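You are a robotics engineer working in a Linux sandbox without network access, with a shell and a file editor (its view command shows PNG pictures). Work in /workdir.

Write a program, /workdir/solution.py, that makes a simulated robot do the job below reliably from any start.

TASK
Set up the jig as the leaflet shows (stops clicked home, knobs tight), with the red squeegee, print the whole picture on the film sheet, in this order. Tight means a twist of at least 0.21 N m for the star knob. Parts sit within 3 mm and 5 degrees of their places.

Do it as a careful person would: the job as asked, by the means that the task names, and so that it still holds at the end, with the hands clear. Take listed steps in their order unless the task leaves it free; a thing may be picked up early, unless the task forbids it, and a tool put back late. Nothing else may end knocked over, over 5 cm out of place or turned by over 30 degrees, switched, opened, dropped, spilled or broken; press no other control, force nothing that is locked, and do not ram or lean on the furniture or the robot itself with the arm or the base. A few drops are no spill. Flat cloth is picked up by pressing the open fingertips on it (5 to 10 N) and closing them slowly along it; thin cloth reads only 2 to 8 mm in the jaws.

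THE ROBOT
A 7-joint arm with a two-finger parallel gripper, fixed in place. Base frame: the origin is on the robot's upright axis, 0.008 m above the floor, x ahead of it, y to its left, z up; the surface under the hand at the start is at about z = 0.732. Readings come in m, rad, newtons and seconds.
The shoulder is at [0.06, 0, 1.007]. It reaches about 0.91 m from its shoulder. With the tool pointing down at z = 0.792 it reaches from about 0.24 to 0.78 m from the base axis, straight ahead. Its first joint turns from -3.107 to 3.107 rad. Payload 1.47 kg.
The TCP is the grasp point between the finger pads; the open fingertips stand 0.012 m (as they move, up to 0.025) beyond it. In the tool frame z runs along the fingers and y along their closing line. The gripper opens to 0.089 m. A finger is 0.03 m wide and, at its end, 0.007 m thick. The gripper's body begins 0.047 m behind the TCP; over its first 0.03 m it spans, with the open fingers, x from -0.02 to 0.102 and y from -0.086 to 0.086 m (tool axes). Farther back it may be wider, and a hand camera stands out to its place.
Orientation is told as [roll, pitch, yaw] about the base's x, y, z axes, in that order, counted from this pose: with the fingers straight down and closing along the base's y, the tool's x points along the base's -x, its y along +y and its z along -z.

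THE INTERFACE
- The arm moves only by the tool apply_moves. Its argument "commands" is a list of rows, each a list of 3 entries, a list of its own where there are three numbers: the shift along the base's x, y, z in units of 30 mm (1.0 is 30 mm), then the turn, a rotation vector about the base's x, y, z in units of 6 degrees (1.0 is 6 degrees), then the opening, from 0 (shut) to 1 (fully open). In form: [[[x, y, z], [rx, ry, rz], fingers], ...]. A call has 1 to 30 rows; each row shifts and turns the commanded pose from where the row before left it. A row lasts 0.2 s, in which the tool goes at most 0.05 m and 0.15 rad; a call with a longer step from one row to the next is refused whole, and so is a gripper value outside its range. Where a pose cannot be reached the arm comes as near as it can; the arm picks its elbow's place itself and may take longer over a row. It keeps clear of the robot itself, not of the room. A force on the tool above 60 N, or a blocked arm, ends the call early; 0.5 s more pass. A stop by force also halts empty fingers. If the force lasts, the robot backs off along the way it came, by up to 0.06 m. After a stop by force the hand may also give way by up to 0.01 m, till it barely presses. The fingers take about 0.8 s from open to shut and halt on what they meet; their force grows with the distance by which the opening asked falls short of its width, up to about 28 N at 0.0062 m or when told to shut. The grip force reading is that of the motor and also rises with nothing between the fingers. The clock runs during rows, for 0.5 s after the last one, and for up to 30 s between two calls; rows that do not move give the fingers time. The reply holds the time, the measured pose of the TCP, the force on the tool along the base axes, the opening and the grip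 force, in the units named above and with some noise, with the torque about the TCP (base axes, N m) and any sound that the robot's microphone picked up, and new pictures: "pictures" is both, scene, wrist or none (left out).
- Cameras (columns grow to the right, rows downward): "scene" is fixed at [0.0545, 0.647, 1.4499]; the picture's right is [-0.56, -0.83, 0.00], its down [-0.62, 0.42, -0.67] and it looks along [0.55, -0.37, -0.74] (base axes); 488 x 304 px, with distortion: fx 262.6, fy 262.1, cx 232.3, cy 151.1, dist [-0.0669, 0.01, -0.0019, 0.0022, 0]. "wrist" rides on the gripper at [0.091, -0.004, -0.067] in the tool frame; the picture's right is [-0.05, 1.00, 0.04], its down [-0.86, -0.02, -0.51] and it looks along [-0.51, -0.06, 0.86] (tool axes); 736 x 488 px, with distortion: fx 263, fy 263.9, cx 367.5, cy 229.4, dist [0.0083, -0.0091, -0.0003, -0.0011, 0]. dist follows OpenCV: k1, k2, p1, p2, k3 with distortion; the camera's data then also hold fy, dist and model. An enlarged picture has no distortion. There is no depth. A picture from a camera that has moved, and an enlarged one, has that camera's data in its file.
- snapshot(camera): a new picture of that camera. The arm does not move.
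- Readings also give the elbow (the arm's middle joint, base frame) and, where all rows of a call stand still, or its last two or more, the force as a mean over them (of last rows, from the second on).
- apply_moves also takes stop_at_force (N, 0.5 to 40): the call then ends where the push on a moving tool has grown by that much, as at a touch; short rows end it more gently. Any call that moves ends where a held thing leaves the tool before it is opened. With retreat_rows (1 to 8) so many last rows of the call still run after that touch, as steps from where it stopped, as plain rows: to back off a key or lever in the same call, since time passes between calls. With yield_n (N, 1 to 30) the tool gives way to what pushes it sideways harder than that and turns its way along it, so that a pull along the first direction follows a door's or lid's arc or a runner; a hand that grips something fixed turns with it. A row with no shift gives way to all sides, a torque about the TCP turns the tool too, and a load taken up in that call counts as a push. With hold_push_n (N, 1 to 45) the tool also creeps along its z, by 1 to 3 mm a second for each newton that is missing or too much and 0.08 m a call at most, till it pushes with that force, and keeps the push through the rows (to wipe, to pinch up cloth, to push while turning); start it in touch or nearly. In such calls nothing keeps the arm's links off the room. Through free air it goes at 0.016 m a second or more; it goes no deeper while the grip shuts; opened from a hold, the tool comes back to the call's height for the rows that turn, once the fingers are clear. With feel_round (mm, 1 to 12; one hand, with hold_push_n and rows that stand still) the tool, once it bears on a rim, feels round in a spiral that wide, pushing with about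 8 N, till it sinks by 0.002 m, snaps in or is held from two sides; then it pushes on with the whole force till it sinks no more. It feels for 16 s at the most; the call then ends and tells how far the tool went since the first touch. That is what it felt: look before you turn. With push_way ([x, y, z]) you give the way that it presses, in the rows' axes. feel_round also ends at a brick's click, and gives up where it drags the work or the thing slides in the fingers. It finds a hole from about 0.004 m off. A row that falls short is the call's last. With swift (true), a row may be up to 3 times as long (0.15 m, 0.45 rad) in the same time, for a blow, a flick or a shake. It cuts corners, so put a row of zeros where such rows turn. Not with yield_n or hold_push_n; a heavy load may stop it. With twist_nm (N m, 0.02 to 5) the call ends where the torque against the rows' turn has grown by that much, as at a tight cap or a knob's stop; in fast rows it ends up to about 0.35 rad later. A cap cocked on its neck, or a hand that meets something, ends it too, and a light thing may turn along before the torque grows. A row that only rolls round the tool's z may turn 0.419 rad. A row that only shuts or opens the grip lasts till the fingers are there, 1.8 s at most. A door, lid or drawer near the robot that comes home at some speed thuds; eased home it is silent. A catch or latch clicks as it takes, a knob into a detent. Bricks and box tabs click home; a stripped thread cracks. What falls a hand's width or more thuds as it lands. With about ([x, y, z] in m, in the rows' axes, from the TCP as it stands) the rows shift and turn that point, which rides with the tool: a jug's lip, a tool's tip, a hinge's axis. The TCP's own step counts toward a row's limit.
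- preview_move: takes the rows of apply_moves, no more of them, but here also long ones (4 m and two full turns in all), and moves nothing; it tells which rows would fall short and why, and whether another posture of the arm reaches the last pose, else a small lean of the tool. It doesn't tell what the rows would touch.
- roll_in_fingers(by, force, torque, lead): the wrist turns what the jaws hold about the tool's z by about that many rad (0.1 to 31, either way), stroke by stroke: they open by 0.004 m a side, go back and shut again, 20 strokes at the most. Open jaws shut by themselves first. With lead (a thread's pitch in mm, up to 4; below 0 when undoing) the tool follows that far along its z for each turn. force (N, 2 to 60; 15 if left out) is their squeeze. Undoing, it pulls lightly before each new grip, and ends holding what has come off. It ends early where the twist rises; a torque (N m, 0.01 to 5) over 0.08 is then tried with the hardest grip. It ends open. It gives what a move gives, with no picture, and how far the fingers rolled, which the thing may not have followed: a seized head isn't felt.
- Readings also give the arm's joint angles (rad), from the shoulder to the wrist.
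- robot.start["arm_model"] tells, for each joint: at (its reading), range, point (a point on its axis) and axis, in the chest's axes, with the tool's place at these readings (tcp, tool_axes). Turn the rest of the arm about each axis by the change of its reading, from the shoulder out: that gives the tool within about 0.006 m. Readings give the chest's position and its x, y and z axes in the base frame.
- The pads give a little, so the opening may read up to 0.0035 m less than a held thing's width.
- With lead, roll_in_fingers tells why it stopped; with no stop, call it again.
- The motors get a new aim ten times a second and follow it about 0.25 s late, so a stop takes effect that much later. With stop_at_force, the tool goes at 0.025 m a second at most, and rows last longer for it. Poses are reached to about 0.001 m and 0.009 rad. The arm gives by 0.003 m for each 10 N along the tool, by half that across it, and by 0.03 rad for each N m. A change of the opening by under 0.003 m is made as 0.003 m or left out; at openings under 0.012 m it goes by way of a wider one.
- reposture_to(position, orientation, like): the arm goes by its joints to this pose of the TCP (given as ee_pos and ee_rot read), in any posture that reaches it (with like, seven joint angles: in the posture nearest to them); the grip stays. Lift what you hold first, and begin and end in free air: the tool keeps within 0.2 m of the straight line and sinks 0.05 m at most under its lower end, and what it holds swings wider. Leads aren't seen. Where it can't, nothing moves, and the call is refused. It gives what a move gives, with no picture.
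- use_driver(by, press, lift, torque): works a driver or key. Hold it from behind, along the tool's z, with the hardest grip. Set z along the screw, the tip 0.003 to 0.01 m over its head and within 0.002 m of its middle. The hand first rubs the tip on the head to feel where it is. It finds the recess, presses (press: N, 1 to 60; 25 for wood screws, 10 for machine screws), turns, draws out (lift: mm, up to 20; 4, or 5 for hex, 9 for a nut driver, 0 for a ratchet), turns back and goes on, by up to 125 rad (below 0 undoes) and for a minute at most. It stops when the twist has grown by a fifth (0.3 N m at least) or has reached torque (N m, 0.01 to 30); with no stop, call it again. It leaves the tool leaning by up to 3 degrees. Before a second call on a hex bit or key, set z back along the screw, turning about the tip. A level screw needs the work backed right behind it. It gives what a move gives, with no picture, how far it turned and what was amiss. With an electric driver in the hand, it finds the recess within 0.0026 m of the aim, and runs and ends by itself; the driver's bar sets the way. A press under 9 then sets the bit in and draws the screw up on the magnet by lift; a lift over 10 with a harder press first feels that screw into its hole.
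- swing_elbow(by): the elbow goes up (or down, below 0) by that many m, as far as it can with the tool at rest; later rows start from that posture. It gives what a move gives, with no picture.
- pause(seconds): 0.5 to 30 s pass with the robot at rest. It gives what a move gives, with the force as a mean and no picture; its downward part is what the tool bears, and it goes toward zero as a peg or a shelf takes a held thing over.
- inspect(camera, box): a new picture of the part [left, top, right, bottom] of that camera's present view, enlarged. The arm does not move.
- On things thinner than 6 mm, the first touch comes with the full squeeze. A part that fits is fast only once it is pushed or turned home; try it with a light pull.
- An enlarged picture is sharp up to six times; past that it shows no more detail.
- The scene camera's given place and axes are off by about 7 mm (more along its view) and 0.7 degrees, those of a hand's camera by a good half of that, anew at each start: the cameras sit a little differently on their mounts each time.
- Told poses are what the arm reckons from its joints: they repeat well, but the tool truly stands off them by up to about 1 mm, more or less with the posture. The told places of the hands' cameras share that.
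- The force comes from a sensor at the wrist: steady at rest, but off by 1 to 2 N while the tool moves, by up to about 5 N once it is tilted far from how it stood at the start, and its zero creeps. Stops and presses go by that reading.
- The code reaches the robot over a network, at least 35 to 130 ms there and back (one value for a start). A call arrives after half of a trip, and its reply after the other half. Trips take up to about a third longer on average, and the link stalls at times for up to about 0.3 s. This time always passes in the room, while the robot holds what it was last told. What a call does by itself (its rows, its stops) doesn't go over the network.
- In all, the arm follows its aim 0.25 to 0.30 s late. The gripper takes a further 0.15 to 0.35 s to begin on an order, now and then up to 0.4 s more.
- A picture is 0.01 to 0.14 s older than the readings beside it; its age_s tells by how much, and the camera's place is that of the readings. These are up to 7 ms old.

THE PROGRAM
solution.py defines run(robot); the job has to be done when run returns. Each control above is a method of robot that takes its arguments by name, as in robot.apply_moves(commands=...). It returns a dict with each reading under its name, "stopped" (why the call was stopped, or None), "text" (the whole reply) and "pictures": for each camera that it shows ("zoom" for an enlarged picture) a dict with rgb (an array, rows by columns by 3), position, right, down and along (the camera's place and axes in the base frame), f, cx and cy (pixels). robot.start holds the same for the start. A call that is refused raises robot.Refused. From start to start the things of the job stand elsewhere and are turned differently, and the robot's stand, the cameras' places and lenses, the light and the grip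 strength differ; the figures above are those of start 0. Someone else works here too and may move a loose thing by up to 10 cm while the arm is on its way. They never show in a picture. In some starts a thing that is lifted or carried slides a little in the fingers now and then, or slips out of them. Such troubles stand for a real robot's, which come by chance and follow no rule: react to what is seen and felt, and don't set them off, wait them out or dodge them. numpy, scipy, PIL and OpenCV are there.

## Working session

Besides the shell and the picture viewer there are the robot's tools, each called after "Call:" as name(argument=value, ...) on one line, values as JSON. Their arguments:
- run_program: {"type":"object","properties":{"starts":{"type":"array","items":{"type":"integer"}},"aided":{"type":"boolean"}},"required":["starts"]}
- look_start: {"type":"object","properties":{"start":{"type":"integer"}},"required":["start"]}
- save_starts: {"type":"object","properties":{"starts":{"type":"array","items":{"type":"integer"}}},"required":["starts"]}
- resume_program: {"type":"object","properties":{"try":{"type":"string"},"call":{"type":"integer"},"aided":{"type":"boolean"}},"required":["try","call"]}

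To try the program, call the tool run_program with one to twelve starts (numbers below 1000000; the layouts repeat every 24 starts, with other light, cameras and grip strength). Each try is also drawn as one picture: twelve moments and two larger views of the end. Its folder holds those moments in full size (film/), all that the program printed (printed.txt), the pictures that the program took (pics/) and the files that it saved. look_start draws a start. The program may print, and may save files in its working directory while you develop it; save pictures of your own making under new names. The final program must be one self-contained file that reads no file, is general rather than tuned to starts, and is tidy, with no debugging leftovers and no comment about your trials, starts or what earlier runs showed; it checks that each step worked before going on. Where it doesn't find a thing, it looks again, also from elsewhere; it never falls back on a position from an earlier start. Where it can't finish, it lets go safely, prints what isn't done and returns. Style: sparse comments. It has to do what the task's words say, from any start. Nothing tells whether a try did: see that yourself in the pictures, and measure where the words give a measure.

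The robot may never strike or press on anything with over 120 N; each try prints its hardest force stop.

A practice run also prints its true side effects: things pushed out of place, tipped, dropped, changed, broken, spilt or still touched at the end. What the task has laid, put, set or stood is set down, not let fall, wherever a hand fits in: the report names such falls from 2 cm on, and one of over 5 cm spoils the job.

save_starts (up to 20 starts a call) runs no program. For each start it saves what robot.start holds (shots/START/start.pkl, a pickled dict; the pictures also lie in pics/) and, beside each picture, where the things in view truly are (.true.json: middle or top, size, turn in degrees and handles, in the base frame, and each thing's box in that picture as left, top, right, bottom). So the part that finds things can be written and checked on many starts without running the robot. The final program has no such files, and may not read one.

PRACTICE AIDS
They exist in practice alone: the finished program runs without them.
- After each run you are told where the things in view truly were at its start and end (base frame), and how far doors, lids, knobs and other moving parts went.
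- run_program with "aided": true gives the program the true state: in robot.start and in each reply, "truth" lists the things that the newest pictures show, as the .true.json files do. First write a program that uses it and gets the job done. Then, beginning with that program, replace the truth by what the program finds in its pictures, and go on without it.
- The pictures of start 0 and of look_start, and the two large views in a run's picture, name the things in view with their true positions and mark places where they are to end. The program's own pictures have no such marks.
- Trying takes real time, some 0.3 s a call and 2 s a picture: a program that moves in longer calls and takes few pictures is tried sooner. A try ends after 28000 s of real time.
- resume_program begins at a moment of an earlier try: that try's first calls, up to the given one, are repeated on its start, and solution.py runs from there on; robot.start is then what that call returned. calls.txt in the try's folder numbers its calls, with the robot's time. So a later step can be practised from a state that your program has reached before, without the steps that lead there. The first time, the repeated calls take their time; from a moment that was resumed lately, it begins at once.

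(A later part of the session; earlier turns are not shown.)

```bash
cd /workdir && cat src/g_bench.py src/h_hand.py src/i_grip.py src/k_eye.py
```

```text
PARTS = {"screen": 1, "bar": 2, "stop": 3, "spacer": 4, "knob": 4}
BENCH = (-0.215, 0.46), (-0.74, 0.70)


class Bench:
    """What is known to be on the table."""

    def __init__(self, jig, shoulder):
        self.top = jig.raised(-PLATE_HEIGHT)
        self.things = [Thing("jig", jig), Thing("wall", self.top), Thing("column", Pose(shoulder))]
        self.colours = {}

    def all(self, *kinds):
        return [t for t in self.things if t.kind in kinds]

    def loose(self, kind):
        return [t for t in self.all(kind) if not t.fixed]

    def forget(self, *things):
        self.things = [t for t in self.things if t not in things]

    def ground(self, point, but=None):
        """The height of whatever a small part at this place would rest on."""
        z = self.top.p[2]
        for thing in self.all("jig", "screen", "bar"):
            x, y, _ = thing.pose.local(point)
            for box in BOXES[thing.kind]:
                if thing is not but and np.ptp(box[0]) > 0.01 and within(x, y, box[:2]):
                    z = max(z, thing.pose.p[2] + box[2][1])
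        return z

    def bears(self, points):
        x, y, _ = self.top.local(points).T
        return within(x, y, BENCH, -0.05).all()

    def gap(self, points, room, skip=(), most=0.03):
        """The least distance from the points to the things, less the room that each point asks for."""
        for thing in self.things:
            if thing not in skip:
                corners = thing.pose(thing.corners)
                outside = np.maximum(corners.min(0) - points, points - corners.max(0)).max(1)
                near = outside - room < most
                if near.any():
                    most = min(most, np.min(thing.distance(points[near]) - room[near]))
        return most

    def plain(self, view, kinds, grow=0.004):
        """The pixels that neither the hand nor things of these kinds take up."""
        valid = view.clear > 0
        for thing in self.all(*kinds):
            valid &= ~thing.mask(view, grow)
        return valid

    def open_to(self, view, kind):
        """The pixels where nothing stands that has a colour like this kind's."""
        alike = ("squeegee", "holder") if kind in ("stop", "knob") else ()
        return self.plain(view, ("leaflet", *alike), 0.001)

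    def unhidden(self, view, thing):
        """The pixels where neither the hand nor another thing is in front of this thing."""
        points = thing.pose(thing.points())
        points = points[::len(points) // 80 + 1]
        rays = points + np.arange(0.005, 0.15, 0.003)[:, None, None] * unit(view.pose.p - points)
        valid = self.open_to(view, thing.kind)
        for other in self.things:
            if other is not thing:
                valid &= ~other.mask(view, 0.0015, other.distances(rays.reshape(-1, 3)).min(1) < 0)
        return valid

    def in_sight(self, view, thing):
        ray = thing.pose.p + np.arange(0, 0.15, 0.004)[:, None] * unit(view.pose.p - thing.pose.p)
        return all(t.distance(ray).min() > 0 for t in self.all("squeegee", "holder", "screen", "jig") if t is not thing)

    def balance(self, view):
        """Gives the view the table's colour, from itself or else from the last such picture that showed it."""
        pixels = np.stack(np.meshgrid(*[np.arange(4, n, 8) for n in view.size.astype(int)]), -1).reshape(-1, 2)
        x, y, _ = self.top.local(view.on_level(pixels, self.top.p[2])).T
        bare = self.plain(view, set(PIECES) - {"wall", "column"})[pixels[:, 1], pixels[:, 0]] & within(x, y, BENCH, -0.06)
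        enlarged = not view.dist.any()
        if bare.sum() > 300:
            self.colours[enlarged] = np.median(view.rgb[pixels[bare, 1], pixels[bare, 0]], 0)
        view.table = self.colours.get(enlarged, self.colours.get(False, np.median(view.rgb, (0, 1))))
        return view

    def plan(self, view, image, height, cell):
        xs, ys = (np.arange(*span, cell) for span in BENCH)
        plan, valid = view.plan(self.top.raised(height), xs, ys, image)
        eye = self.top.local(view.pose.p)
        steep = np.hypot(xs[:, None] - eye[0], ys - eye[1]) < 1.3 * (eye[2] - height)
        return plan * (valid & steep), xs, ys

    def find_leaflet(self, view):
        """Its eight drawings on white give its place."""
        u, v = (grid.ravel() for grid in np.meshgrid(np.arange(0.008, 0.28, 0.014), np.arange(-0.19, 0.195, 0.014)))
        darkness = {0.056: (1, 0.8, 0.35, 0.45), 0.178: (0.3, 0.45, 0.45, 1)}
        pattern = -sum(dark * within(u - row, v - column, centred(0.056, 0.072, 0)[:2])
                       for row in darkness for column, dark in zip((-0.142, -0.047, 0.047, 0.142), darkness[row]))
        pattern[within(u, v, ((0.017, 0.103), (-0.185, -0.1)))] = -1
        light = cv2.GaussianBlur(view.rgb.mean(2), (0, 0), view.f[0] / 80)
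        slope = turn([0, -np.pi / 3, 0])

        def scores(spots, yaw, size):
            pixels = view.project(self.top(spots[:, None] + size * np.c_[u, v, 0 * u] @ (rz(yaw) @ slope).T))
            shown = view.shows(pixels) + 1e-6
            a, b = (shown * (t - np.sum(t * shown, 1, keepdims=True) / shown.sum(1, keepdims=True))
                    for t in (view.sample(light, pixels), pattern))
            return np.sum(unit(a) * unit(b), 1) * np.minimum(shown.mean(1) / 0.7, 1)

        def misfit(x):
            return (x[3] - 1.07) ** 2 - scores(vec([x[0], x[1], 0]), *x[2:])[0]

        spots = np.array(list(itertools.product(np.arange(0.2, 0.42, 0.012), np.arange(-0.25, 0.25, 0.012), [0])))
        guesses = [np.r_[spots[scores(spots, yaw, size).argmax(), :2], yaw, size]
                   for yaw in np.arange(-0.35, 0.36, 0.07) for size in (1.0, 1.07, 1.14)]
        fit = min((minimize(misfit, x, method="Nelder-Mead") for x in sorted(guesses, key=misfit)[:3]), key=lambda r: r.fun)
        log('leaflet', fit.x, fit.fun)
        if fit.fun < -0.55:
            self.forget(*self.all("leaflet"))
            self.things.append(Thing("leaflet", self.top * Pose([*fit.x[:2], 0], rz(fit.x[2]) @ slope), size=fit.x[3]))

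    def spot_screen(self, shot):
        def paint(x, y):
            return 1.5 * within(x + middle, y, MESH) - 0.5 * within(x + middle, y, MESH, 0.02)

        middle = np.mean(MESH[0])
        teal = (ramp(shot.image, 0.55, 0.85) - 0.3) * self.plain(shot.view, ("bar", "leaflet"))
        score, x, y, yaw = best_match(*self.plan(shot.view, teal, 0.01, 0.005), paint, 0.175, np.radians(np.arange(0, 180, 3)))
        if score > 0.2:
            ground = PLATE_HEIGHT + STRIP_HEIGHT if within(x, y, PLATE) else 0.0
            yield fit_screen([shot], self.top * Pose([x, y, ground + 0.0125], rz(yaw)))

    def find_squeegee(self, views):
        """Only its top shows red at that height from every side."""
        def paint(x, y):
            top = BOXES["squeegee"][0][:2]
            return 1.4 * within(x, y, top) - 0.4 * within(x, y, top, 0.012)

        shots = [Shot(view, "squeegee") for view in views]
        red, seen = 1, 0
        for shot in shots:
            plan, xs, ys = self.plan(shot.view, shot.image + 1, 0.1, 0.003)
            red, seen = np.minimum(red, np.where(plan > 0, plan - 1, 1)), seen + (plan > 0)
        score, x, y, yaw = best_match(red * (seen > 1), xs, ys, paint, 0.1, np.radians(np.arange(-90, 90, 2)))
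        if score < 0.3:
            return
        fits = [Thing("squeegee", self.top * Pose([x, y, 0.057], rz(yaw))) for _ in views]
        for shot, fit in zip(shots, fits):
            fit.quality = fit_outline([shot], fit, (0.008, 0.004, 0.002)) * shot.cover(fit)[0]
        best = max(fits, key=lambda fit: fit.quality)
        self.forget(*self.all("squeegee", "holder"))
        self.things += [best, Thing("holder", best.pose.raised(-0.057))]

    def spot_round(self, shot):
        view, kind = shot.view, shot.kind
        radius, height = ROUND[kind]
        middle = 0.6 * height
        plan, xs, ys = self.plan(view, shot.image * shot.valid, middle, 0.0015)
        for i, j in patches(plan, 0.0015, radius)[:30]:
            spot = self.top([xs[i], ys[j], middle])
            pixel = view.project(spot)
            if not any(t.fixed and t.mask(view, 0.004)[int(pixel[1]), int(pixel[0])] for t in self.all(kind)):
                grounds = {self.ground(view.on_level(pixel, spot[2] + h)) for h in (0, PLATE_HEIGHT, 0.046)}
                fits = [fit_round(shot, pixel, ground) for ground in grounds]
                fits = [t for t, ground in zip(fits, grounds) if abs(self.ground(t.pose.p) - ground) < 0.004]
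                yield from sorted(fits, key=lambda t: -t.quality)[:1]

    def spot_bars(self, shot):
        def paint(x, y):
            return 1.5 * within(x, y, top) - 0.5 * within(x, y, top, 0.006)

        view, top = shot.view, BOXES["bar"][0][:2]
        plan, xs, ys = self.plan(view, ((shot.image - 0.5) * shot.valid).astype(np.float32), 0.009, 0.003)
        for thing in self.all("bar"):
            if thing.fixed:
                plan[self.plan(view, thing.mask(view, 0.005).astype(np.float32), 0.009, 0.003)[0] > 0] = 0
        for _ in range(2):
            if (plan > 0).sum() < 300:
                return
            _, x, y, yaw = best_match(plan + 0.6 * np.maximum(plan, 0), xs, ys, paint, 0.125, np.radians(np.arange(0, 180, 3)))
            bar = Thing("bar", self.top * Pose([x, y, 0.0045], rz(yaw)))
            edges = fit_outline([shot], bar, (0.008, 0.003, 0.002))
            shown, colour = shot.cover(bar)
            bar.quality = edges * min(1, colour / 0.8) * min(1, shown / 0.8)
            yield bar
            q = (np.stack(np.meshgrid(xs, ys, [0], indexing="ij"), -1)[:, :, 0] - [x, y, 0]) @ rz(yaw)
            plan[within(q[..., 0], q[..., 1], top, 0.003)] = -0.5

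    def spot(self, shot):
        return {"bar": self.spot_bars, "screen": self.spot_screen}.get(shot.kind, self.spot_round)(shot)

    def stray_shot(self, view, kind):
        """The view without the known things that have this kind's colour."""
        alike = ("stop", "holder") if kind == "squeegee" else ("bar",)
        return Shot(view, kind, self.plain(view, ("leaflet", *alike), 0.003))

    def stray_patch(self, shot):
        """The middle and the way of the largest patch of the colour, if it is large; else None."""
        plan, xs, ys = self.plan(shot.view, shot.image * shot.valid, 0.025, 0.003)
        solid = ndimage.binary_opening(plan > 0.8)
        labels = ndimage.label(ndimage.binary_dilation(solid, iterations=8))[0] * solid
        sizes = np.bincount(labels[solid], minlength=1)
        if sizes.max() < 130:
            return None
        (i, j), (a, b), angle = cv2.minAreaRect(np.argwhere(labels == sizes.argmax()).astype(np.float32))
        return self.top([xs[0] + 0.003 * i, ys[0] + 0.003 * j, 0.025]), self.top.yaw + np.radians(angle + 90 * (b > a))

    def update(self, view):
        """Takes in what the view shows of the loose parts, and drops those that it shows to be gone."""
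        for kind, count in PARTS.items():
            if len(self.all(kind)) - len(self.loose(kind)) == count:
                self.forget(*self.loose(kind))
                continue
            shot, seen = Shot(view, kind, self.open_to(view, kind)), []
            for new in [t for t in self.spot(shot) if t.quality > 0.62 and self.in_sight(view, t)]:
                apart = {"bar": 0.03, "screen": np.inf}.get(kind, 0.014)
                same = [t for t in self.all(kind) if norm((t.pose.p - new.pose.p)[:2]) < apart]
                old = same[0] if same else new
                if not same:
                    self.things.append(new)
                    log('   new', kind, (self.top.local(new.pose.p) * 1000).round(), round(new.quality, 2), new.pose.R[2, 2].round())
                elif not old.fixed and not old.fallen:
                    if new.quality > old.quality or new.quality > 0.8 and norm(old.pose.p - new.pose.p) > 0.004:
                        self.shift(old, new)
                seen.append(old)
            for old in self.loose(kind):
                if old not in seen and self.in_sight(view, old):
                    nearer = [t.mask(view) for t in self.all("squeegee", "holder", *ROUND) if t is not old]
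                    shown, colour = shot.cover(old, np.any(nearer, 0))
                    if shown > 0.45 and colour < (0.6 if kind == "bar" else 0.3):
                        log('   gone', kind, (self.top.local(old.pose.p) * 1000).round(), shown, colour)
                        self.forget(old)

    @staticmethod
    def shift(old, new):
        """Gives a known thing its newly measured pose, keeping which way round it is."""
        axis = 0 if old.kind == "bar" else 2
        agree = old.pose.R[:, axis] @ new.pose.R[:, axis]
        old.way_known = new.way_known or old.way_known and abs(agree) > 0.9 and norm(old.pose.p - new.pose.p) < 0.014
        flip = np.diag([-1.0, -1, 1]) if old.kind == "bar" else np.diag([1.0, -1, -1])
        old.pose = Pose(new.pose.p, new.pose.R @ flip) if agree < 0 and (old.kind == "bar" or old.way_known) else new.pose
        old.quality = new.quality
def skin(near, far, gap):
    """Points on the surface between two rectangles across the tool's z, each as ((x0, x1), (y0, y1), z)."""
    low, high = (np.array([[r[0][k], r[1][k], r[2]] for r in (near, far)]) for k in (0, 1))
    spans = np.r_[np.abs(high - low).max(0)[:2], max(norm(low[1] - low[0]), norm(high[1] - high[0]))]
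    s = np.stack(np.meshgrid(*[np.linspace(0, 1, int(span / gap) + 2) for span in spans]), -1).reshape(-1, 3)
    s = s[np.any((s == 0) | (s == 1), 1)]
    low, high = (ends[0] + s[:, 2:] * (ends[1] - ends[0]) for ends in (low, high))
    return low + s * (high - low)


class Hand:
    """The hand as points in the tool frame; the fourth column is the room that each should be given."""

    def __init__(self, bracket):
        def roomy(points, room):
            return np.c_[points, np.full(len(points), room)]

        def both(x, y):
            return (-x, x), (-y, y)

        body = np.r_[skin((*both(0.025, 0.05), -0.047), (*both(0.038, 0.05), -0.153), 0.008),
                     skin(((-0.056, -0.03), (-0.018, 0.018), -0.081), ((-0.056, -0.03), (-0.018, 0.018), -0.12), 0.008),
                     bracket(skin((*both(0.014, 0.014), 0), (*both(0.014, 0.014), -0.028), 0.007))]
        stalk = np.linspace([0.035, 0, -0.12], bracket([0, 0, -0.014]), 12)
        wrist = rings((40, -155), (56, -168), (45, -185), (48, -205), (48, -225), (48, -245), (48, -265), (35, -290), sides=24)
        self.rigid = np.r_[roomy(body, 0.005), roomy(stalk, 0.014), roomy(wrist, 0.012)]
        self.known = {}

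    def points(self, width):
        width = round(width, 3)
        if width not in self.known:
            tip, h = tip_reach(width), width / 2
            pad, back = ((-0.0155, 0.0155), (h, h + 0.007)), ((-0.009, 0.009), (h, h + 0.0145))
            finger = np.r_[skin(((-0.013, 0.013), pad[1], tip), (*pad, tip - 0.0025), 0.003),
                           skin((*pad, tip - 0.0025), (*pad, tip - 0.041), 0.004),
                           skin((*back, tip - 0.008), (*back, tip - 0.041), 0.005)]
            knee = h + 0.052 - 0.22 * h
            links = np.r_[skin(((-0.015, 0.015), (h + 0.002, h + 0.016), tip - 0.041),
                               ((-0.015, 0.015), (0.014 + 0.45 * h, 0.03 + 0.65 * h), -0.047), 0.006),
                          skin(((-0.007, 0.007), (h + 0.005, h + 0.018), tip - 0.045),
                               ((-0.007, 0.007), (h + 0.02, knee), tip - 0.072), 0.006),
                          skin(((-0.007, 0.007), (0.04, knee), tip - 0.072), ((-0.007, 0.007), (0.04, knee), tip - 0.09), 0.008)]
            side = np.r_[np.c_[finger, np.zeros(len(finger))], np.c_[links, np.full(len(links), 0.002)]]
            self.known[width] = np.r_[side, side * [1, -1, 1, 1], self.rigid]
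        return self.known[width]


def pinch(point, yaw, lean, width, below, aside=0.0):
    """The tool's pose that has the point amid the pads, with their lowest corner that far below it."""
    R, slant = tool_axes(yaw, lean), max(abs(lean), 1e-6)
    forward = level(yaw) if lean <= 0 else -level(yaw)
    front = min(below / np.tan(slant), 0.031 / np.cos(slant) - below * np.tan(slant))
    corner = point - below * UP - forward * (front - below * np.tan(slant)) / 2
    return Pose(corner + aside * level(yaw) - R @ vec(-0.0155 if lean > 0 else 0.0155, 0, tip_reach(width)), R)
LEANS = (0, 0.25, -0.25, 0.5, -0.5, 0.8)


class Grip:
    """A way to hold a thing: `hold` is the thing's pose in the tool frame."""

    def __init__(self, thing, tool, width, cost, rough=False):
        self.hold, self.width, self.cost, self.rough = tool.inv() * thing.pose, width, cost, rough
        self.opening = width + 0.014

    def tool(self, pose):
        return pose * self.hold.inv()


def plain_grips(thing, leans=LEANS):
    """Grips from above, with the hand leaning by these angles about its closing line."""
    if thing.kind not in ROUND:
        thing = Thing(thing.kind, Pose(thing.pose.p, upright(thing.pose.R)))
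    pose, both = thing.pose, vec(0, np.pi)
    if thing.kind == "screen":
        ways = [(pose([0, y, 0.001]), pose.yaw + both, 0.025, 0.009, (0, -0.015, 0.015, -0.03, 0.03), 0) for y in (-0.1025, 0.1025)]
        ways.append((pose([-0.1325, 0, 0.001]), pose.yaw + both + np.pi / 2, 0.025, 0.009, (0,), 0.5))
    elif thing.kind == "bar":
        ways = [(pose.p, pose.yaw + both, 0.04, 0.003, (0, -0.01, 0.01, -0.02, 0.02, -0.035, 0.035, -0.055, 0.055), 0)]
    elif thing.kind == "squeegee":
        ways = [(pose([0, 0, 0.033]), pose.yaw + both + np.pi / 2, 0.022, 0.016, (0,), 0)]
    elif thing.lying:
        radius, height = ROUND[thing.kind]
        yaws = heading(pose.R[:, 2]) + both
        ways = [(pose.p, yaws, 2 * radius, thing.rest_height - 0.0023, (0, -0.006, 0.006, -0.011, 0.011), 0),
                (pose.p, yaws + np.pi / 2, height, thing.rest_height - 0.003, (0, -0.006, 0.006, -0.011, 0.011), 0.3)]
    elif thing.kind == "knob" and thing.upside_down:
        ways = [(pose.p + 0.005 * UP, pose.yaw + np.arange(0.5, 6) * np.pi / 3, 0.018, 0.007, (0,), 0)]
    elif thing.kind == "knob":
        ways = [(pose([0, 0, 0.008]), pose.yaw + np.arange(6) * np.pi / 3, 0.029, 0.014, (0,), 0)]
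    else:
        radius, height = ROUND[thing.kind]
        ways = [(pose.p + (height / 2 - 0.008) * UP, np.arange(12) * np.pi / 6, 2 * radius, 0.008, (0, -0.008, 0.008), 0)]
    return [Grip(thing, pinch(point, yaw, lean, width, below, aside), width, cost + abs(lean) + 25 * abs(aside))
            for point, yaws, width, below, asides, cost in ways for yaw in yaws for aside in asides for lean in leans]


def raising_grips(thing):
    """Slanting grips on a lying part, from which a quarter turn of the wrist stands it up."""
    radius, height = ROUND[thing.kind]
    pose, yaw = thing.pose, heading(thing.pose.R[:, 2])
    point = pose([0, 0, height / 2 - 0.0045])
    return [Grip(thing, pinch(point, yaw + flip, lean, 2 * radius, thing.rest_height - 0.0012), 2 * radius, cost)
            for flip, lean, cost in ((0, 1.0, 0), (0, 0.87, 0.2), (np.pi, -0.52, 0.3))]


def rough_grip(thing, yaw, lean, tilt, aside, depth):
    """A grip askew, good only for getting a part out of a tight place; the last three run from -1 to 1."""
    point = thing.pose.p
    if thing.kind == "bar":
        yaw -= wrap(yaw - thing.pose.yaw, np.pi)
        below, sideways, along = 0.003, 0.0, 0.095 * aside
    else:
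        sideways, along = 0.25 * tilt, 0.012 * aside
        below = thing.rest_height - 0.003 + 0.0015 * depth if thing.lying else 0.007 + 0.002 * depth
        point = point if thing.lying else point + (thing.rest_height - 0.004) * UP
    width = np.ptp(thing.pose(thing.corners) @ level(yaw + np.pi / 2))
    tool = Pose(point, turn(sideways * level(yaw))) * pinch(np.zeros(3), yaw, lean, width, below, along)
    askew = abs(np.sin(2 * (yaw - heading(thing.pose.R[:, 2])))) if thing.lying else 0.0
    return Grip(thing, tool, width, 0.3 * (abs(lean) + tilt ** 2 + aside ** 2 + askew) + 0.1 * (1 - depth), True)


def working_grips(thing):
    """The grips from which the thing can go to its place."""
    return [] if thing.upside_down else raising_grips(thing) if thing.lying else plain_grips(thing)


def upright(R):
    """These axes, turned the shortest way till the third points up."""
    return turn(unit(np.cross(R[:, 2], UP)) * np.arccos(np.clip(R[2, 2], -1, 1))) @ R
class Eye:
    def __init__(self, arm):
        self.arm = arm
        self.mount = Pose()
        self.lens = View(arm.robot.start["pictures"]["wrist"], None, arm.pose)
        self.bracket = arm.pose.inv() * self.lens.told

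    def camera(self, tool):
        return tool * self.bracket * self.mount

    def tool_for(self, place, axes):
        """The tool's pose that puts the camera at this place."""
        return Pose(place - axes @ (self.bracket * self.mount).p, axes)

    def look(self):
        picture = self.arm.robot.snapshot(camera="wrist")["pictures"]["wrist"]
        return View(picture, self.mount, self.arm.pose, self.arm.width)

    def zoom(self, point, radius):
        pixels = self.lens.project(point + radius * np.r_[np.eye(3), -np.eye(3)], self.camera(self.arm.pose))
        size = self.lens.size
        half = size / 2 * np.clip((np.ptp(pixels, axis=0) / size).max(), 1 / 6, 0.95)
        middle = np.clip(pixels.mean(0), half, size - half)
        box = [int(v) for v in np.r_[middle - half, middle + half]]
        picture = self.arm.robot.inspect(camera="wrist", box=box)["pictures"]["zoom"]
        return View(picture, self.mount, self.arm.pose, self.arm.width)
```

```bash
cd /workdir && cat src/m_job.py
```

```text
class Mover:
    """Moving over the table without touching anything."""

    def __init__(self, robot):
        self.robot = robot
        self.arm = Arm(robot)
        self.kin = self.arm.kin
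        self.eye = Eye(self.arm)
        self.hand = Hand(self.eye.bracket)
        self.jig = self.bench = None
        self.table = 0.75
        self.held = self.hold = self.origin = self.span = None

    def outline(self, width, held=None, hold=None):
        """The points of the hand, and of what it holds, in the tool frame."""
        points = self.hand.points(width)
        if held is None:
            return points
        extra = hold(held.points())
        return np.r_[points, np.c_[extra, np.zeros(len(extra))]]

    def room(self, tool, points, skip=(), floor=0.0):
        """The gap that these points of the hand leave to the things and to a floor that high above the table."""
        placed = tool(points[:, :3])
        above = np.min(placed[:, 2] - points[:, 3]) - self.table - floor
        if self.bench is None:
            return above - 0.12
        return above if above < 0 else self.bench.gap(placed, points[:, 3], (self.held, *skip))

    def reach(self, tool, margin=0.12):
        """The joint angles for the pose if the arm gets there with its forearm clear, else None."""
        q = None if self.kin.overreach(tool, 0.008) else self.kin.solve(tool, margin)
        if q is None or self.bench is None:
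            return q
        _, points, axes = self.kin.forward(q)
        wrist = self.kin.wrist(points, axes)
        forearm = np.linspace(wrist, wrist + axes[4] * ((points[3] - wrist) @ axes[4]), 12)
        skip = [self.held, *self.bench.all("column")]
        clear = wrist[2] > self.table + 0.08 and self.bench.gap(forearm, np.full(12, 0.075), skip) > 0
        return q if clear else None

    def way(self, goal, opening):
        """Straight up, across by the joints at the lowest height that is clear, and straight down."""
        arm, kin = self.arm, self.kin
        points = self.outline(arm.width, self.held, self.hold)
        posture = kin.solve(goal, 0.0)
        for top in min(arm.aim.p[2], goal.p[2]) + np.arange(0, 0.42, 0.015) if posture is not None else ():
            a, b = (kin.drawn_in(pose.raised(max(0.0, top - pose.p[2]))) for pose in (arm.aim, goal))
            first, last = kin.solve(a, 0.0, arm.joints), kin.solve(b, 0.08, posture)
            if last is None or self.room(b, self.hand.points(opening), floor=0.03) < 0.008:
                continue
            first = arm.joints if first is None else first
            path = np.linspace(first, last, int(np.abs(last - first) @ vec(45, 40, 30, 30, 15, 15, 8)) + 2)
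            if all(self.room(kin.forward(q)[0], points, floor=0.038) > 0.014 for q in path):
                return top, last
        raise Failed("no clear way")

    def climb(self, a, b):
        """Goes up or down from a to b, nearer to the shoulder where the arm is too short."""
        path = [self.arm.aim]
        for pose in self.arm.line(a, b, 0.025 if self.held else 0.035):
            path += self.arm.line(path[-1], self.kin.drawn_in(pose))
        return self.arm.follow(path[1:], 1)

    def travel(self, goal, opening=None):
        """Goes to the pose; the fingers take the opening before the hand comes down."""
        arm = self.arm
        top, joints = self.way(goal, arm.width if opening is None else opening)
        stopped = self.climb(arm.aim, arm.aim.raised(top - arm.aim.p[2])) if top > arm.aim.p[2] else None
        if not stopped or stopped == OUT_OF_REACH:
            stopped = arm.glide(joints)
        if not stopped and opening not in (None, arm.opening):
            arm.jaws(opening)
        stopped = stopped or self.climb(Pose([*goal.p[:2], arm.aim.p[2]], arm.aim.R), goal)
        if stopped or norm(arm.pose.p - goal.p) > 0.015:
            raise Failed(f"the arm did not arrive ({stopped})")
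        if arm.catch_up():
            arm.move(goal, rest=1)

    def nearest(self, tools, points, room, skip=()):
        """Of these poses, one that has room and is reached with little turning of the wrist; the earlier the better."""
        costs = []
        for k, tool in enumerate(tools):
            q = self.reach(tool) if self.room(tool, points, skip) > room else None
            if q is not None:
                costs.append((abs(q[6] - self.arm.joints[6]) + 6 * k / len(tools), k))
        if not costs:
            raise Failed("the hand has no room there")
        return tools[min(costs)[1]]

    def poke(self, point):
        """Brings the shut fingertips over the point. Returns the tool's pose that has them on it."""
        tools = []
        for lean, k in itertools.product((0, 0.15, -0.15, 0.3, -0.3), range(8)):
            R = tool_axes(self.jig.yaw + k * np.pi / 4, lean)
            tools.append(Pose(point + 0.008 * UP - R @ vec(-0.013 * np.sign(lean), 0, tip_reach(0)), R))
        tool = self.nearest(tools, self.hand.points(0.0), 0.003)
        self.travel(tool.raised(0.01), 0.0)
        return tool.raised(-0.008)

    def press(self, tool, force, step=0.002):
        """Presses down toward the pose. Returns how far above it the tool was stopped."""
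        self.arm.move(tool.raised(-0.006 - 0.0005 * force), step, stop_at_force=force)
        return self.arm.height_over(tool)


class Looker(Mover):
    """Finding the things."""

    def look(self):
        view = self.eye.look()
        return self.bench.balance(view) if self.bench else view

    def zoom(self, point, radius):
        return self.bench.balance(self.eye.zoom(point, radius))

    def hover(self, place):
        """Puts the camera there, looking down."""
        bearing = self.kin.bearing(place)
        for lean, roll in itertools.product((0.45, 0.2, 0.0, 0.7, -0.2), (0, 1.2, -1.2, 2.4, -2.4)):
            tool = self.eye.tool_for(place, tool_axes(bearing + np.pi + roll, lean))
            if self.room(tool, self.hand.points(OPEN), floor=0.04) > 0.015 and self.reach(tool, 0.2) is not None:
                return self.travel(tool, OPEN)
        raise Failed("no pose to look from")

    def look_down(self, place):
        self.hover(place)
        return self.look()

    def views_from(self, places):
        for place in places:
            try:
                yield self.look_down(place)
            except Failed:
                continue

    def find_jig(self):
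        z = 0.758
        hints = [spot_jig(view, z) for view in (View(self.robot.start["pictures"]["scene"]), self.eye.lens)]
        spots = [pose.p for _, pose in sorted(hints, key=lambda hint: -hint[0])]
        spots += [self.kin.shoulder + 0.45 * level(bearing) for bearing in (0.3, -0.4, 1.0, -1.1)]
        for view in self.views_from(vec(spot[0], spot[1], z + 0.36) for spot in spots):
            guess = spot_jig(view, z)[1]
            fits = [fit_jig([view], guess * flip, Pose(), (8, 4, 2)) for flip in (Pose(), Pose([-0.016, 0, 0], rz(np.pi)))]
            jig, mount, share = max(fits, key=lambda fit: fit[2])
            views = self.calibrate(view, jig) if share > 0.85 else None
            if views:
                return views
        raise Failed("the jig is not to be seen")

    def calibrate(self, first, jig):
        """Pictures from all round fix both the jig's pose and the camera's true place on the hand."""
        views = [first]
        self.table = jig.p[2] - PLATE_HEIGHT
        yaw = self.kin.bearing(jig.p) + np.pi
        for roll, x, y, h, lean in ((-1.4, 0.02, 0.05, 0.16, 0), (-2.5, 0.06, -0.03, 0.16, 0), (-0.1, 0.03, 0, 0.18, -0.2),
                                    (1.4, 0.02, -0.05, 0.16, 0), (2.5, 0.05, 0.03, 0.16, 0)):
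            tool = Pose(jig([x, y, h]), tool_axes(yaw + roll, lean))
            if self.kin.solve(tool) is not None:
                self.travel(tool)
                views.append(self.look())
        jig, mount, share = fit_jig(views, jig, Pose(), (10, 4, 2, 2))
        log('jig', share, jig.p, jig.yaw, turn_of(jig.R), mount.p, turn_of(mount.R))
        if share < 0.85:
            return None
        self.jig, self.eye.mount = Pose(jig.p, rz(jig.yaw)), mount
        self.table = jig.p[2] - PLATE_HEIGHT
        self.bench = Bench(self.jig, self.kin.shoulder)
        return [self.bench.balance(view) for view in views]

    def find_leaflet(self):
        for roll, y in ((2.75, 0.03), (2.5, -0.03), (-2.6, 0)):
            place = self.jig([0.04, y, 0.28])
            tool = Pose(place, tool_axes(self.kin.bearing(place) + np.pi + roll, -0.5))
            if not self.bench.all("leaflet") and self.reach(tool) is not None:
                self.travel(tool)
                self.bench.find_leaflet(self.look())
        if not self.bench.all("leaflet"):
            raise Failed("the leaflet is not to be seen")

    def survey(self):
        first = self.find_jig()[0]
        self.find_leaflet()
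        places = ((0.05, 0.37), (0.25, -0.12), (0.22, -0.40), (-0.06, -0.45), (-0.14, -0.18))
        views = [*self.views_from(self.jig([x, y, 0.31]) for x, y in places), first]
        self.bench.find_squeegee(views)
        for view in views:
            self.bench.update(view)

    def search(self, kind, count=1):
        """Looks over the table bit by bit, beginning under the hand, till so many loose things of the kind are known."""
        height = 0.24 if kind in ROUND else 0.3
        here = vec(*self.arm.pose.p[:2], self.jig.p[2] + height)
        places = [self.jig([x, y, height]) for x in (-0.13, 0.06, 0.25) for y in np.arange(-0.58, 0.6, 0.185)]
        for view in self.views_from(sorted(places + [here], key=lambda p: norm(p - here))):
            if kind not in ROUND:
                self.locate(kind, view)
            self.bench.update(view)
            if len(self.bench.loose(kind)) >= count:
                return
        raise Failed(f"no {kind} is to be seen")

    def locate(self, kind, first):
        """Measures from several sides how a large thing lies, if the view shows one that is not yet known."""
        patch = self.bench.stray_patch(self.bench.stray_shot(first, kind))
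        if not patch:
            return
        asides = [0] + [0.12 * level(self.kin.bearing(patch[0]) + k * np.pi / 2) for k in range(4)]
        views = self.views_from(patch[0] + 0.28 * UP + aside for aside in asides)
        shots = [self.bench.stray_shot(view, kind) for view in [*views, first]]
        view, (middle, yaw) = shots[0].view, self.bench.stray_patch(shots[0]) or patch
        middles = [view.on_level(view.project(middle), self.table + height) for height in (0.01, 0.04, 0.07)]
        thing = max((fit for middle in middles for fit in fit_fallen(shots, middle, yaw)), key=lambda fit: fit.quality)
        log('located', kind, round(thing.quality, 2), len(shots), (self.jig.local(thing.pose.p) * 1000).round(), thing.pose.R[2].round(2), off_truth(self, thing))
        if thing.quality > 0.5:
            thing.fallen = True
            self.bench.things.append(thing)

    def fit(self, thing, reaches=(0.005, 0.002, 0.001), **freedom):
        """A copy of the thing, fitted to a new picture; the share of it in view; and that picture."""
        view = self.zoom(thing.pose.p, 0.035) if thing.kind in ROUND else self.look()
        shot, new = Shot(view, thing.kind, self.bench.unhidden(view, thing)), Thing(thing.kind, thing.pose)
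        new.quality = fit_outline([shot], new, reaches, **freedom)
        if thing.kind != "screen":
            new.quality = min(new.quality, shot.cover(new)[1])
        log('fit', thing.kind, round(new.quality, 2), round(shot.cover(thing)[0], 2), ((new.pose.p - thing.pose.p) * 1000).round(1), round(norm(turn_of(new.pose.R @ thing.pose.R.T)), 2), off_truth(self, new))
        return new, shot.cover(thing)[0], view

    def refit(self, thing):
        new, _, view = self.fit(thing)
        if new.quality < (0.45 if thing.fallen else 0.6):
            thing.quality = 0.0
            raise Failed(f"the {thing.kind} is not where it was")
        thing.pose = new.pose
        return view

    def recheck(self, thing):
        """Sees that the thing has not been moved, as far as it shows from here. Returns its fit and the picture."""
        new, shown, view = self.fit(thing)
        aside = norm(np.cross(new.pose.p - thing.pose.p, unit(thing.pose.p - view.pose.p)))
        if shown > 0.4 and (new.quality < 0.45 or aside > (0.003 if thing.kind in ROUND else 0.005)):
            thing.quality = 0.0
            raise Failed(f"the {thing.kind} is not where it was")
        return new, view

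    def vantage(self, thing, wanted=lambda way: True):
        """A pose from which the camera has a free, slanting view of the thing."""
        tools = []
        for slope, k in itertools.product((0.85, 1.05, 0.65, 1.3), range(16)):
            way = np.cos(slope) * level(k * np.pi / 8) + np.sin(slope) * UP
            ray = thing.pose.p + np.arange(0.02, 0.2, 0.004)[:, None] * way
            if wanted(way) and self.bench.gap(ray, np.full(len(ray), 0.008), [thing]) > 0:
                tools.append(self.eye.tool_for(thing.pose.p + 0.22 * way, tool_axes(heading(-way), slope - 0.95)))
        return self.nearest(tools, self.hand.points(OPEN), 0.015)

    def find_hole(self, thing, view):
        """Tells a part's ends apart: the hole shows as a dark spot amid one of them."""
        seen = thing
        if thing.lying:
            try:
                tool = self.vantage(thing, lambda way: abs(way @ thing.pose.R[:, 2]) > 0.47)
            except Failed:
                return
            self.travel(tool, OPEN)
            seen, view = self.recheck(thing)
        end = np.sign(seen.pose.local(view.pose.p)[2])
        xs = np.arange(-28, 29) * 0.25 * MM
        face = view.plan(seen.pose * Pose([0, 0, ROUND[thing.kind][1] / 2 * end]), xs, xs)[0].mean(2)
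        face, r = cv2.GaussianBlur(face, (0, 0), 1.5), np.hypot(xs[:, None], xs)
        share = np.percentile(face[r < 0.0025], 15) / np.percentile(face[(r > 0.0045) & (r < 0.006)], 25)
        if (share < 0.86) == (end > 0):
            thing.pose = thing.pose * Pose(R=TOOL_DOWN)
        thing.way_known = True
        log('hole', share, way_truth(thing))

    def find(self, kind):
        """A loose thing of this kind, as it is seen now from above."""
        for _ in range(5):
            if not self.bench.loose(kind):
                self.search(kind)
            thing = min(self.bench.loose(kind), key=lambda t: t.failures + max(0, 0.8 - t.quality) + norm(t.pose.p - self.arm.pose.p))
            place = thing.pose.p + (0.21 if kind in ROUND else 0.28) * UP + 0.04 * bool(thing.failures) * level(2 * thing.failures)
            thing.quality = min(thing.quality, 0.8)
            self.bench.update(self.look_down(place))
            if thing in self.bench.things:
                try:
                    view = self.refit(thing)
                    if not thing.way_known and (kind == "stop" or kind == "knob" and not thing.lying):
                        self.find_hole(thing, view)
                    if kind == "screen" and not thing.way_known:
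                        raise Failed("the ink's end is not to be told")
                    return thing
                except Failed:
                    thing.failures += 1
                    if thing.failures > 1:
                        self.bench.forget(thing)
        raise Failed(f"no {kind} is clearly seen")
```

```bash
cd /workdir && cat src/n_handle.py src/p_job.py
```

```text
class Handler(Looker):
    """Taking things and putting them down."""

    def strain(self, tool, points, skip, least):
        """What it costs to have the hand there, as tight places and stretched joints do."""
        room = self.room(tool, points, skip)
        q = self.reach(tool) if room > least else None
        if q is None:
            return np.inf
        return 200 * max(0.0, 0.006 - room) + 0.05 * abs(q[6]) + max(0.0, 0.7 - q[3]) + 2 * max(0.0, 0.35 - abs(q[5]), q[3] - 2.8)

    def effort(self, thing, grip, skip=()):
        """What it costs to take the thing with this grip; sets how wide the fingers open for it."""
        least = np.inf
        for slack, extra in ((0.014, 0), (0.007, 0.4)):
            if extra < least:
                cost = extra + self.strain(grip.tool(thing.pose), self.hand.points(grip.width + slack), [thing, *skip], 0.002)
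                if cost < least:
                    least, grip.opening = cost, grip.width + slack
        return grip.cost + least

    def best_grip(self, thing, grips, most=1.5):
        best = None
        for grip in sorted(grips, key=lambda g: g.cost):
            effort = self.effort(thing, grip) if grip.cost < most else np.inf
            if effort < most:
                most, best = effort, grip
        return best

    def choose(self, thing, grips, places, most=3.0):
        """The best grip and place that go together, or None. places(grip) gives poses for the thing."""
        best = None
        for grip in sorted(grips, key=lambda g: g.cost):
            effort = self.effort(thing, grip) if grip.cost < most else np.inf
            for place in places(grip) if effort < most else ():
                cost = effort + self.strain(grip.tool(place), self.hand.points(grip.width + 0.009), [thing], 0.0015)
                cost += 0.03 * norm(turn_of(place.R @ thing.pose.R.T))
                if cost < most:
                    most, best = cost, (grip, place)
        return best

    def tight_grip(self, thing):
        """The rough grip that leaves the hand most room."""
        def badness(x):
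            grip = rough_grip(thing, *x)
            tool = grip.tool(thing.pose)
            room = self.room(tool, self.hand.points(grip.width + 0.007), [thing])
            return grip.cost + 300 * max(0.0, 0.005 - room) + 1000 * max(0.0, 0.0025 - room) + 300 * self.kin.overreach(tool, 0.012)

        bounds = [(-np.pi, np.pi), (-0.8, 0.9)] + [(-1, 1)] * 3
        for seed in range(0 if thing.kind in ("screen", "squeegee") else 3):
            grip = rough_grip(thing, *differential_evolution(badness, bounds, maxiter=30, popsize=10, polish=False,
                                                             seed=seed + 4 * thing.failures).x)
            if self.effort(thing, grip) < np.inf:
                return grip
        return None

    def turned(self, grip, pose, count=12):
        """The pose turned about the upright in steps that square the hand with the jig."""
        first = self.jig.yaw - tool_yaw(grip.tool(pose).R)
        return [Pose(pose.p, rz(first + k * 2 * np.pi / count) @ pose.R) for k in range(count)]

    def free_spots(self, thing):
        """Bare places of the table within easy reach, the best first."""
        spots = []
        for x, y in itertools.product(np.arange(-0.12, 0.32, 0.025), np.arange(-0.6, 0.55, 0.025)):
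            spot = self.bench.top([x, y, 0])
            if 0.3 < self.kin.radius(spot) < 0.68:
                gap = self.bench.gap(spot[None], np.zeros(1), [thing], 0.08)
                if gap > 0.035:
                    spots.append((0.1 * norm(spot - thing.pose.p) + 0.1 * abs(self.kin.radius(spot) - 0.5) - gap, spot))
        return [spot for _, spot in sorted(spots, key=lambda s: s[0])]

    def take(self, thing, grip):
        arm, tool = self.arm, grip.tool(thing.pose)
        thing.failures += 1
        self.travel(tool.shifted(0.038 * (UP if thing.kind in ROUND or grip.rough else thing.pose.R[:, 2])), grip.opening)
        if thing.failures % 2:
            self.recheck(thing)
        if arm.move(tool, 0.005, rest=1, stop_at_force=6) and arm.height_over(tool) > 0.003:
            raise Failed(f"the fingers met something beside the {thing.kind}")
        arm.jaws(0.0)
        if not -0.0045 < arm.width - grip.width < 0.003:
            arm.jaws(max(grip.opening, arm.width + 0.006))
            raise Failed(f"the fingers missed the {thing.kind}")
        miss = arm.pose.inv() * tool
        self.held, self.hold = thing, slide(grip.hold, [miss.p[0], miss.p[2], turn_of(miss.R)[1]])
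        self.origin, self.span = thing.pose, arm.width
        thing.failures = 0

    def check_grip(self):
        if self.arm.width < self.span - 0.006:
            raise Failed(f"the {self.held.kind} slipped out")

    def has_slid(self):
        """Sees how a large thing sits between the pads. Small ones show too little, and are felt into place."""
        thing, tool = self.held, self.arm.pose
        self.check_grip()
        if thing.kind in ROUND:
            return False
        thing.pose = tool * self.hold
        new = self.fit(thing, (0.008, 0.004, 0.002, 0.001), spread=(0.002, 0.002, 0.05),
                       move=lambda pose, x: tool * slide(tool.inv() * pose, x))[0]
        shift = np.linalg.norm(new.pose(new.corners) - thing.pose(new.corners), axis=1).max()
        log('slid', shift, off_truth(self, thing))
        if new.quality < 0.6 or shift < 0.004:
            return False
        thing.pose, self.hold = new.pose, tool.inv() * new.pose
        return True

    def carry(self, place, height, look=True):
        """Brings the held thing that high above the place. Returns the tool's pose that has it at the place."""
        for _ in range(3):
            self.travel((place * self.hold.inv()).raised(height))
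            if not (look and self.has_slid()):
                return place * self.hold.inv()
        raise Failed(f"the {self.held.kind} keeps sliding in the fingers")

    def release(self, place):
        thing = self.held
        self.arm.jaws(self.arm.width + 0.009)
        thing.pose, self.held = place, None
        self.arm.rise(0.045)
        return thing

    def set_down(self, place, look=True):
        self.press(self.carry(place, 0.06 if self.held.kind in ("screen", "squeegee") else 0.02, look), 4, 0.003)
        self.check_grip()
        self.release(place)

    def make_room(self, thing, neighbours=True):
        """Moves the thing to a bare place where a working grip can be taken; else moves what hems it in."""
        def good(pose):
            there = Thing(thing.kind, pose)
            if self.bench.gap(pose(points), np.zeros(len(points)), [thing]) < 0.015 or not self.bench.bears(pose(points)):
                return False
            return there.upside_down or any(self.effort(there, g, [thing]) < 0.4 for g in working_grips(there) if g.cost < 0.1)

        old, points = thing.pose, thing.points()
        grip = self.best_grip(thing, plain_grips(thing, [-0.55])) if thing.upside_down else None
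        if grip:
            axes, rise = turn(np.pi / 2 * grip.tool(old).R[:, 1]) @ old.R, ROUND[thing.kind][0]
        else:
            axes, rise = old.R, old.p[2] - self.bench.ground(old.p, thing)
            grip = self.best_grip(thing, plain_grips(thing)) or self.tight_grip(thing)
        for spot in self.free_spots(thing)[:40] if grip else ():
            places = list(filter(good, (Pose(spot + rise * UP, rz(k * np.pi / 6) @ axes) for k in range(12))))
            plan = self.choose(thing, [grip], lambda _: places, np.inf)
            if plan:
                self.take(thing, grip)
                return self.set_down(plan[1], look=not grip.rough)
        near = [(t.distance(old(points)).min(), k, t) for k, t in enumerate(self.bench.all("bar", *ROUND)) if not t.fixed and t is not thing]
        if neighbours and not grip and near and min(near)[0] < 0.05:
            return self.make_room(min(near)[2], False)
        thing.failures += 1
        raise Failed(f"no way to take the {thing.kind}")

    def fetch(self, kind, places):
        """Takes up a thing of this kind so that it can go to one of places(thing, grip). Returns that place."""
        for _ in range(4):
            thing = self.find(kind)
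            on_jig = thing.lying and self.bench.ground(thing.pose.p) > self.table + 0.005
            grips = [] if on_jig or kind == "stop" and not thing.way_known else working_grips(thing)
            plan = self.choose(thing, grips, lambda grip: places(thing, grip))
            if plan:
                self.take(thing, plan[0])
                return plan[1]
            self.make_room(thing)
        raise Failed(f"no way to take the {kind}")

    def let_go(self):
        """Puts back what is still held, or looks where it fell, and lifts the hand clear."""
        arm, thing = self.arm, self.held
        arm.jaws(arm.opening)
        if thing and arm.width < 0.008:
            self.bench.forget(thing)
            self.held = None
            arm.jaws(0.016)
        arm.rise(0.06 if arm.pose.p[2] < self.table + 0.11 else 0.0)
        if self.held:
            self.span = arm.width
            self.set_down(self.origin)
        elif thing:
            self.search(thing.kind, len(self.bench.loose(thing.kind)) + 1)
TWIST = 0.3
PRINT_FORCE = 13.0


class Job(Handler):
    def __init__(self, robot):
        super().__init__(robot)
        self.begun = []
        self.rack = self.bare = None
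        self.strokes = 0

    def is_caught(self):
        """Feels whether a pin holds the part from both sides."""
        arm, middle, felt = self.arm, self.arm.aim, []
        for side in (1, -1):
            arm.move(middle.shifted(side * 0.0027 * middle.R[:, 1]), 0.003, rest=2)
            felt.append(np.array([arm.pose.p, -arm.force]) @ middle.R[:, 1])
        arm.move(middle)
        play, force = felt[0] - felt[1]
        log('caught', round(play * 1000, 1), round(force, 1))
        return force > 2 + 1000 * play

    def slip_on(self, tool, slack, depth):
        """Lowers the held part onto a pin that goes so deep into it, feeling for the hole if it lands on the tip."""
        arm = self.arm
        self.press(tool, 4, 0.004)
        for force, radius in ((6, 4), (12, 7)):
            found = arm.height_over(tool) < slack
            self.check_grip()
            found = found or arm.push(force, feel_round=radius)
            self.check_grip()
            log('slip_on', arm.height_over(tool))
            if found and (arm.height_over(tool) < 0.01 if depth > 0.02 else self.is_caught()):
                return
        raise Failed(f"the {self.held.kind} did not go on")

    def sits(self, kind, home):
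        """Sees whether such a part is at its place; if so, it counts as part of the jig from now on."""
        near = [t for t in self.bench.all(kind) if norm((t.pose.p - home.p)[:2]) < 0.012]
        self.hover(home.p + (0.22 if kind in ROUND else 0.26) * UP)
        view = self.zoom(home.p, 0.035) if kind in ROUND else self.look()
        shot, thing = Shot(view, kind), Thing(kind, home)
        if kind == "spacer":
            ring = view.project(home(rings((5.5, 13.5), (7.5, 13.5))))
            thing.quality = np.mean((view.sample(shot.image, ring) > 0.5) | (view.sample(view.rgb, ring)[:, 0] > 1.2 * view.table[0]))
        elif kind in ROUND:
            thing = fit_round(shot, view.project(home.p), home.p[2] - thing.rest_height, True)
        else:
            thing.quality = fit_outline([shot], thing, (0.005, 0.002, 0.001), least=0.5)
        off = norm(thing.pose.p - home.p) if kind in ROUND else np.abs(thing.pose(thing.corners) - home(thing.corners)).max()
        log('sits', kind, round(thing.quality, 2), off, off_truth(self, thing))
        if thing.quality < 0.6 or off > (0.0025 if kind == "screen" else 0.0035):
            for other in near:
                other.fixed, other.quality = False, 0.0
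            return None
        thing.pose, thing.fixed = Pose(home.p, thing.pose.R), True
        self.bench.forget(*near)
        self.bench.things.append(thing)
        return thing

    def mount(self, kind, home, put):
        """Puts a part in its place, unless an earlier try has left one there."""
        there = home in self.begun and self.sits(kind, home)
        self.begun.append(home)
        if not there:
            put(kind, home)
            there = self.sits(kind, home)
        if not there:
            raise Failed(f"the {kind} is not at its place")
        return there

    def put_round(self, kind, home):
        def places(thing, grip):
            pose = Pose(home.p, upright(thing.pose.R))
            lowest = grip.tool(pose)(self.hand.points(grip.width)[:, :3])[:, 2].min()
            return self.turned(grip, pose.raised(max(0.0, self.jig.p[2] + 0.002 - lowest)))

        depth = {"stop": PIN_HEIGHT, "spacer": STUD_HEIGHT, "knob": 0.007}[kind]
        place = self.fetch(kind, places)
        self.arm.heard.clear()
        self.slip_on(self.carry(place, depth + 0.016), 0.0025, depth)
        self.release(Pose(home.p, place.R))

    def put_screen(self, kind, home):
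        arm, clear = self.arm, self.jig.R @ vec(-0.0025, -0.0025, 0)
        tool = self.carry(self.fetch(kind, lambda thing, grip: [home.shifted(clear)]), 0.063)
        height = self.press(tool, 7, 0.004)
        log('screen down', height)
        self.check_grip()
        if not -0.005 < height < 0.012:
            raise Failed("the screen does not lie flat")
        arm.move(arm.aim.shifted(-clear + 0.0005 * UP), 0.001, stop_at_force=6)
        self.release(home)

    def put_bar(self, kind, home):
        place = self.fetch(kind, lambda thing, grip: [home, home * Pose(R=rz(np.pi))])
        self.slip_on(self.carry(place, 0.039), 0.004, 0.023)
        self.release(place)

    def fit_stop(self, home):
        def clicked():
            return any("snap" in sound for sound in self.arm.heard)

        stop = self.mount("stop", home, self.put_round)
        tool = self.poke(home.p + stop.rest_height * UP)
        for force, step in ((15, 0.002), (30, 0.002), (40, 0.002), (40, 0.004)):
            height = self.press(tool, force, step)
            log('stop pressed', height, self.arm.heard)
            if clicked() or abs(height) > 0.006:
                break
        self.arm.rise(0.02)
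        if abs(height) > 0.003 or not clicked():
            stop.fixed = abs(height) < 0.003
            raise Failed("the stop did not click home")

    def fit_knob(self, home):
        arm, knob = self.arm, self.mount("knob", home, self.put_round)
        tools = [pinch(home.p, knob.pose.yaw + k * np.pi / 3, 0, 0.03, 0.007) for k in range(6)]
        tool = self.nearest(tools, self.hand.points(0.045), 0.002, [knob])
        self.travel(tool.raised(0.03), 0.045)
        if arm.move(tool, 0.005, rest=1, stop_at_force=6):
            raise Failed("the fingers met something beside the knob")
        for _ in range(4):
            stopped = arm.screw(31, torque=TWIST)
            if stopped:
                break
        arm.rise(0.03)
        seated = home.raised(-0.0065)
        height = self.press(self.poke(home.p + knob.rest_height * UP).raised(-0.0065), 3)
        arm.rise(0.02)
        log('knob top', height)
        knob.pose = seated.raised(height)
        if "torque asked" not in (stopped or "") or abs(height) > 0.003:
            raise Failed("the knob is not tight")

    def square_screen(self, home):
        """Pushes the screen up to its stops from within, if it has left them."""
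        arm = self.arm
        for _ in range(3):
            if self.sits("screen", home):
                return
            tool = self.poke(home.p + 0.002 * UP)
            if arm.move(tool, 0.005, stop_at_force=4):
                break
            for way in (0.09 * home.R[:, 1], 0.12 * home.R[:, 0]):
                arm.move(tool.shifted(way), 0.005, stop_at_force=10)
                arm.move(tool, 0.02)
        raise Failed("the screen is not at its stops")

    def stroke(self, place):
        """Draws the lip from the ink over the mesh. Returns whether it went all the way, pressing as it should."""
        arm, tool = self.arm, self.carry(place, 0.04)
        free = arm.force[2]
        if not -0.008 < self.press(tool, 5, 0.004) < 0.012:
            raise Failed("the lip did not reach the mesh")
        arm.follow([arm.aim] * 8, hold_push_n=PRINT_FORCE)
        push = PRINT_FORCE + float(np.clip(PRINT_FORCE - (arm.force[2] - free), -1, 4))
        stopped = arm.move(arm.aim.shifted(-0.19 * self.jig.R[:, 0]), 0.0066, hold_push_n=push)
        pressed = arm.force[2] - free
        log('stroke', push, pressed, stopped)
        self.check_grip()
        arm.rise(0.045)
        return not stopped and pressed > 10.5

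    def bare_share(self):
        """How much of the stencil's middle shows teal; ink drawn over it lessens that."""
        view, xs = self.look_down(self.jig([0, 0, 0.26])), np.arange(-0.05, 0.05, 0.001)
        plan, valid = view.plan(self.jig.raised(STRIP_HEIGHT), xs, xs, shade(view, "screen"))
        log('bare', plan[valid].mean())
        return plan[valid].mean()

    def print_picture(self):
        start = self.jig([0.108, 0, 0.0545])
        if self.bare is None:
            self.rack, self.bare = self.find("squeegee").pose, self.bare_share()
        place = self.fetch("squeegee", lambda thing, grip: [Pose(start, rz(self.jig.yaw + a)) for a in (0, np.pi)])
        for _ in range(4):
            if self.strokes < 2:
                self.strokes += self.stroke(place)
        self.slip_on(self.carry(self.rack, 0.06), 0.004, 0.04)
        self.release(self.rack)
        if self.strokes < 2 or self.bare_share() > 0.85 * self.bare:
            self.strokes = 0
            raise Failed("the ink was not drawn over the whole stencil")
        if not self.sits("squeegee", self.rack):
            raise Failed("the squeegee is not back in its holder")

    def steps(self):
        def at(point, height):
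            return self.jig * Pose(point + height * UP)

        yield "look over the table", self.survey, lambda: ()
        for k, pin in enumerate(PINS):
            yield f"stop {k + 1}", self.fit_stop, lambda: (at(pin, 0.0105),)
        yield "screen", self.mount, lambda: ("screen", at(0, 0.0155), self.put_screen)
        for k, stud in enumerate(STUDS):
            yield f"spacer {k + 1}", self.mount, lambda: ("spacer", at(stud, 0.0135), self.put_round)
        for k, stud in enumerate(STUDS[::2]):
            yield f"bar {k + 1}", self.mount, lambda: ("bar", at(stud * (0, 1, 0), 0.0325), self.put_bar)
        yield "screen at its stops", self.square_screen, lambda: (at(0, 0.0155),)
        for k, stud in enumerate(STUDS):
            yield f"knob {k + 1}", self.fit_knob, lambda: (at(stud, 0.056),)
        yield "print", self.print_picture, lambda: ()

    def attempt(self, step, args, tries=6):
        """Returns None once the step has worked, else why its last try failed."""
        for _ in range(tries):
            try:
                step(*args)
                return None
            except (Failed, self.robot.Refused) as error:
                why = str(error)
                log('FAILED', step.__name__, why)
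                snap(self)
            if step != self.let_go:
                self.attempt(self.let_go, (), 3)
        return why

    def withdraw(self):
        self.let_go() if self.held else self.arm.jaws(self.arm.opening)
        self.climb(self.arm.aim, self.arm.aim.raised(max(0.0, self.table + 0.22 - self.arm.aim.p[2])))

    def work(self):
        steps = self.steps()
        for k, (name, step, args) in enumerate(steps):
            if k < G.get('from', 0): continue
            log('STEP', k, name); k and save_state(self, f's{k}')
            why = self.attempt(step, args())
            if why:
                self.attempt(self.withdraw, (), 2)
                print(f"Not done ({why}):", ", ".join([name] + [later for later, _, _ in steps]))
                return
        print("The jig is set up and the picture is printed.")
```

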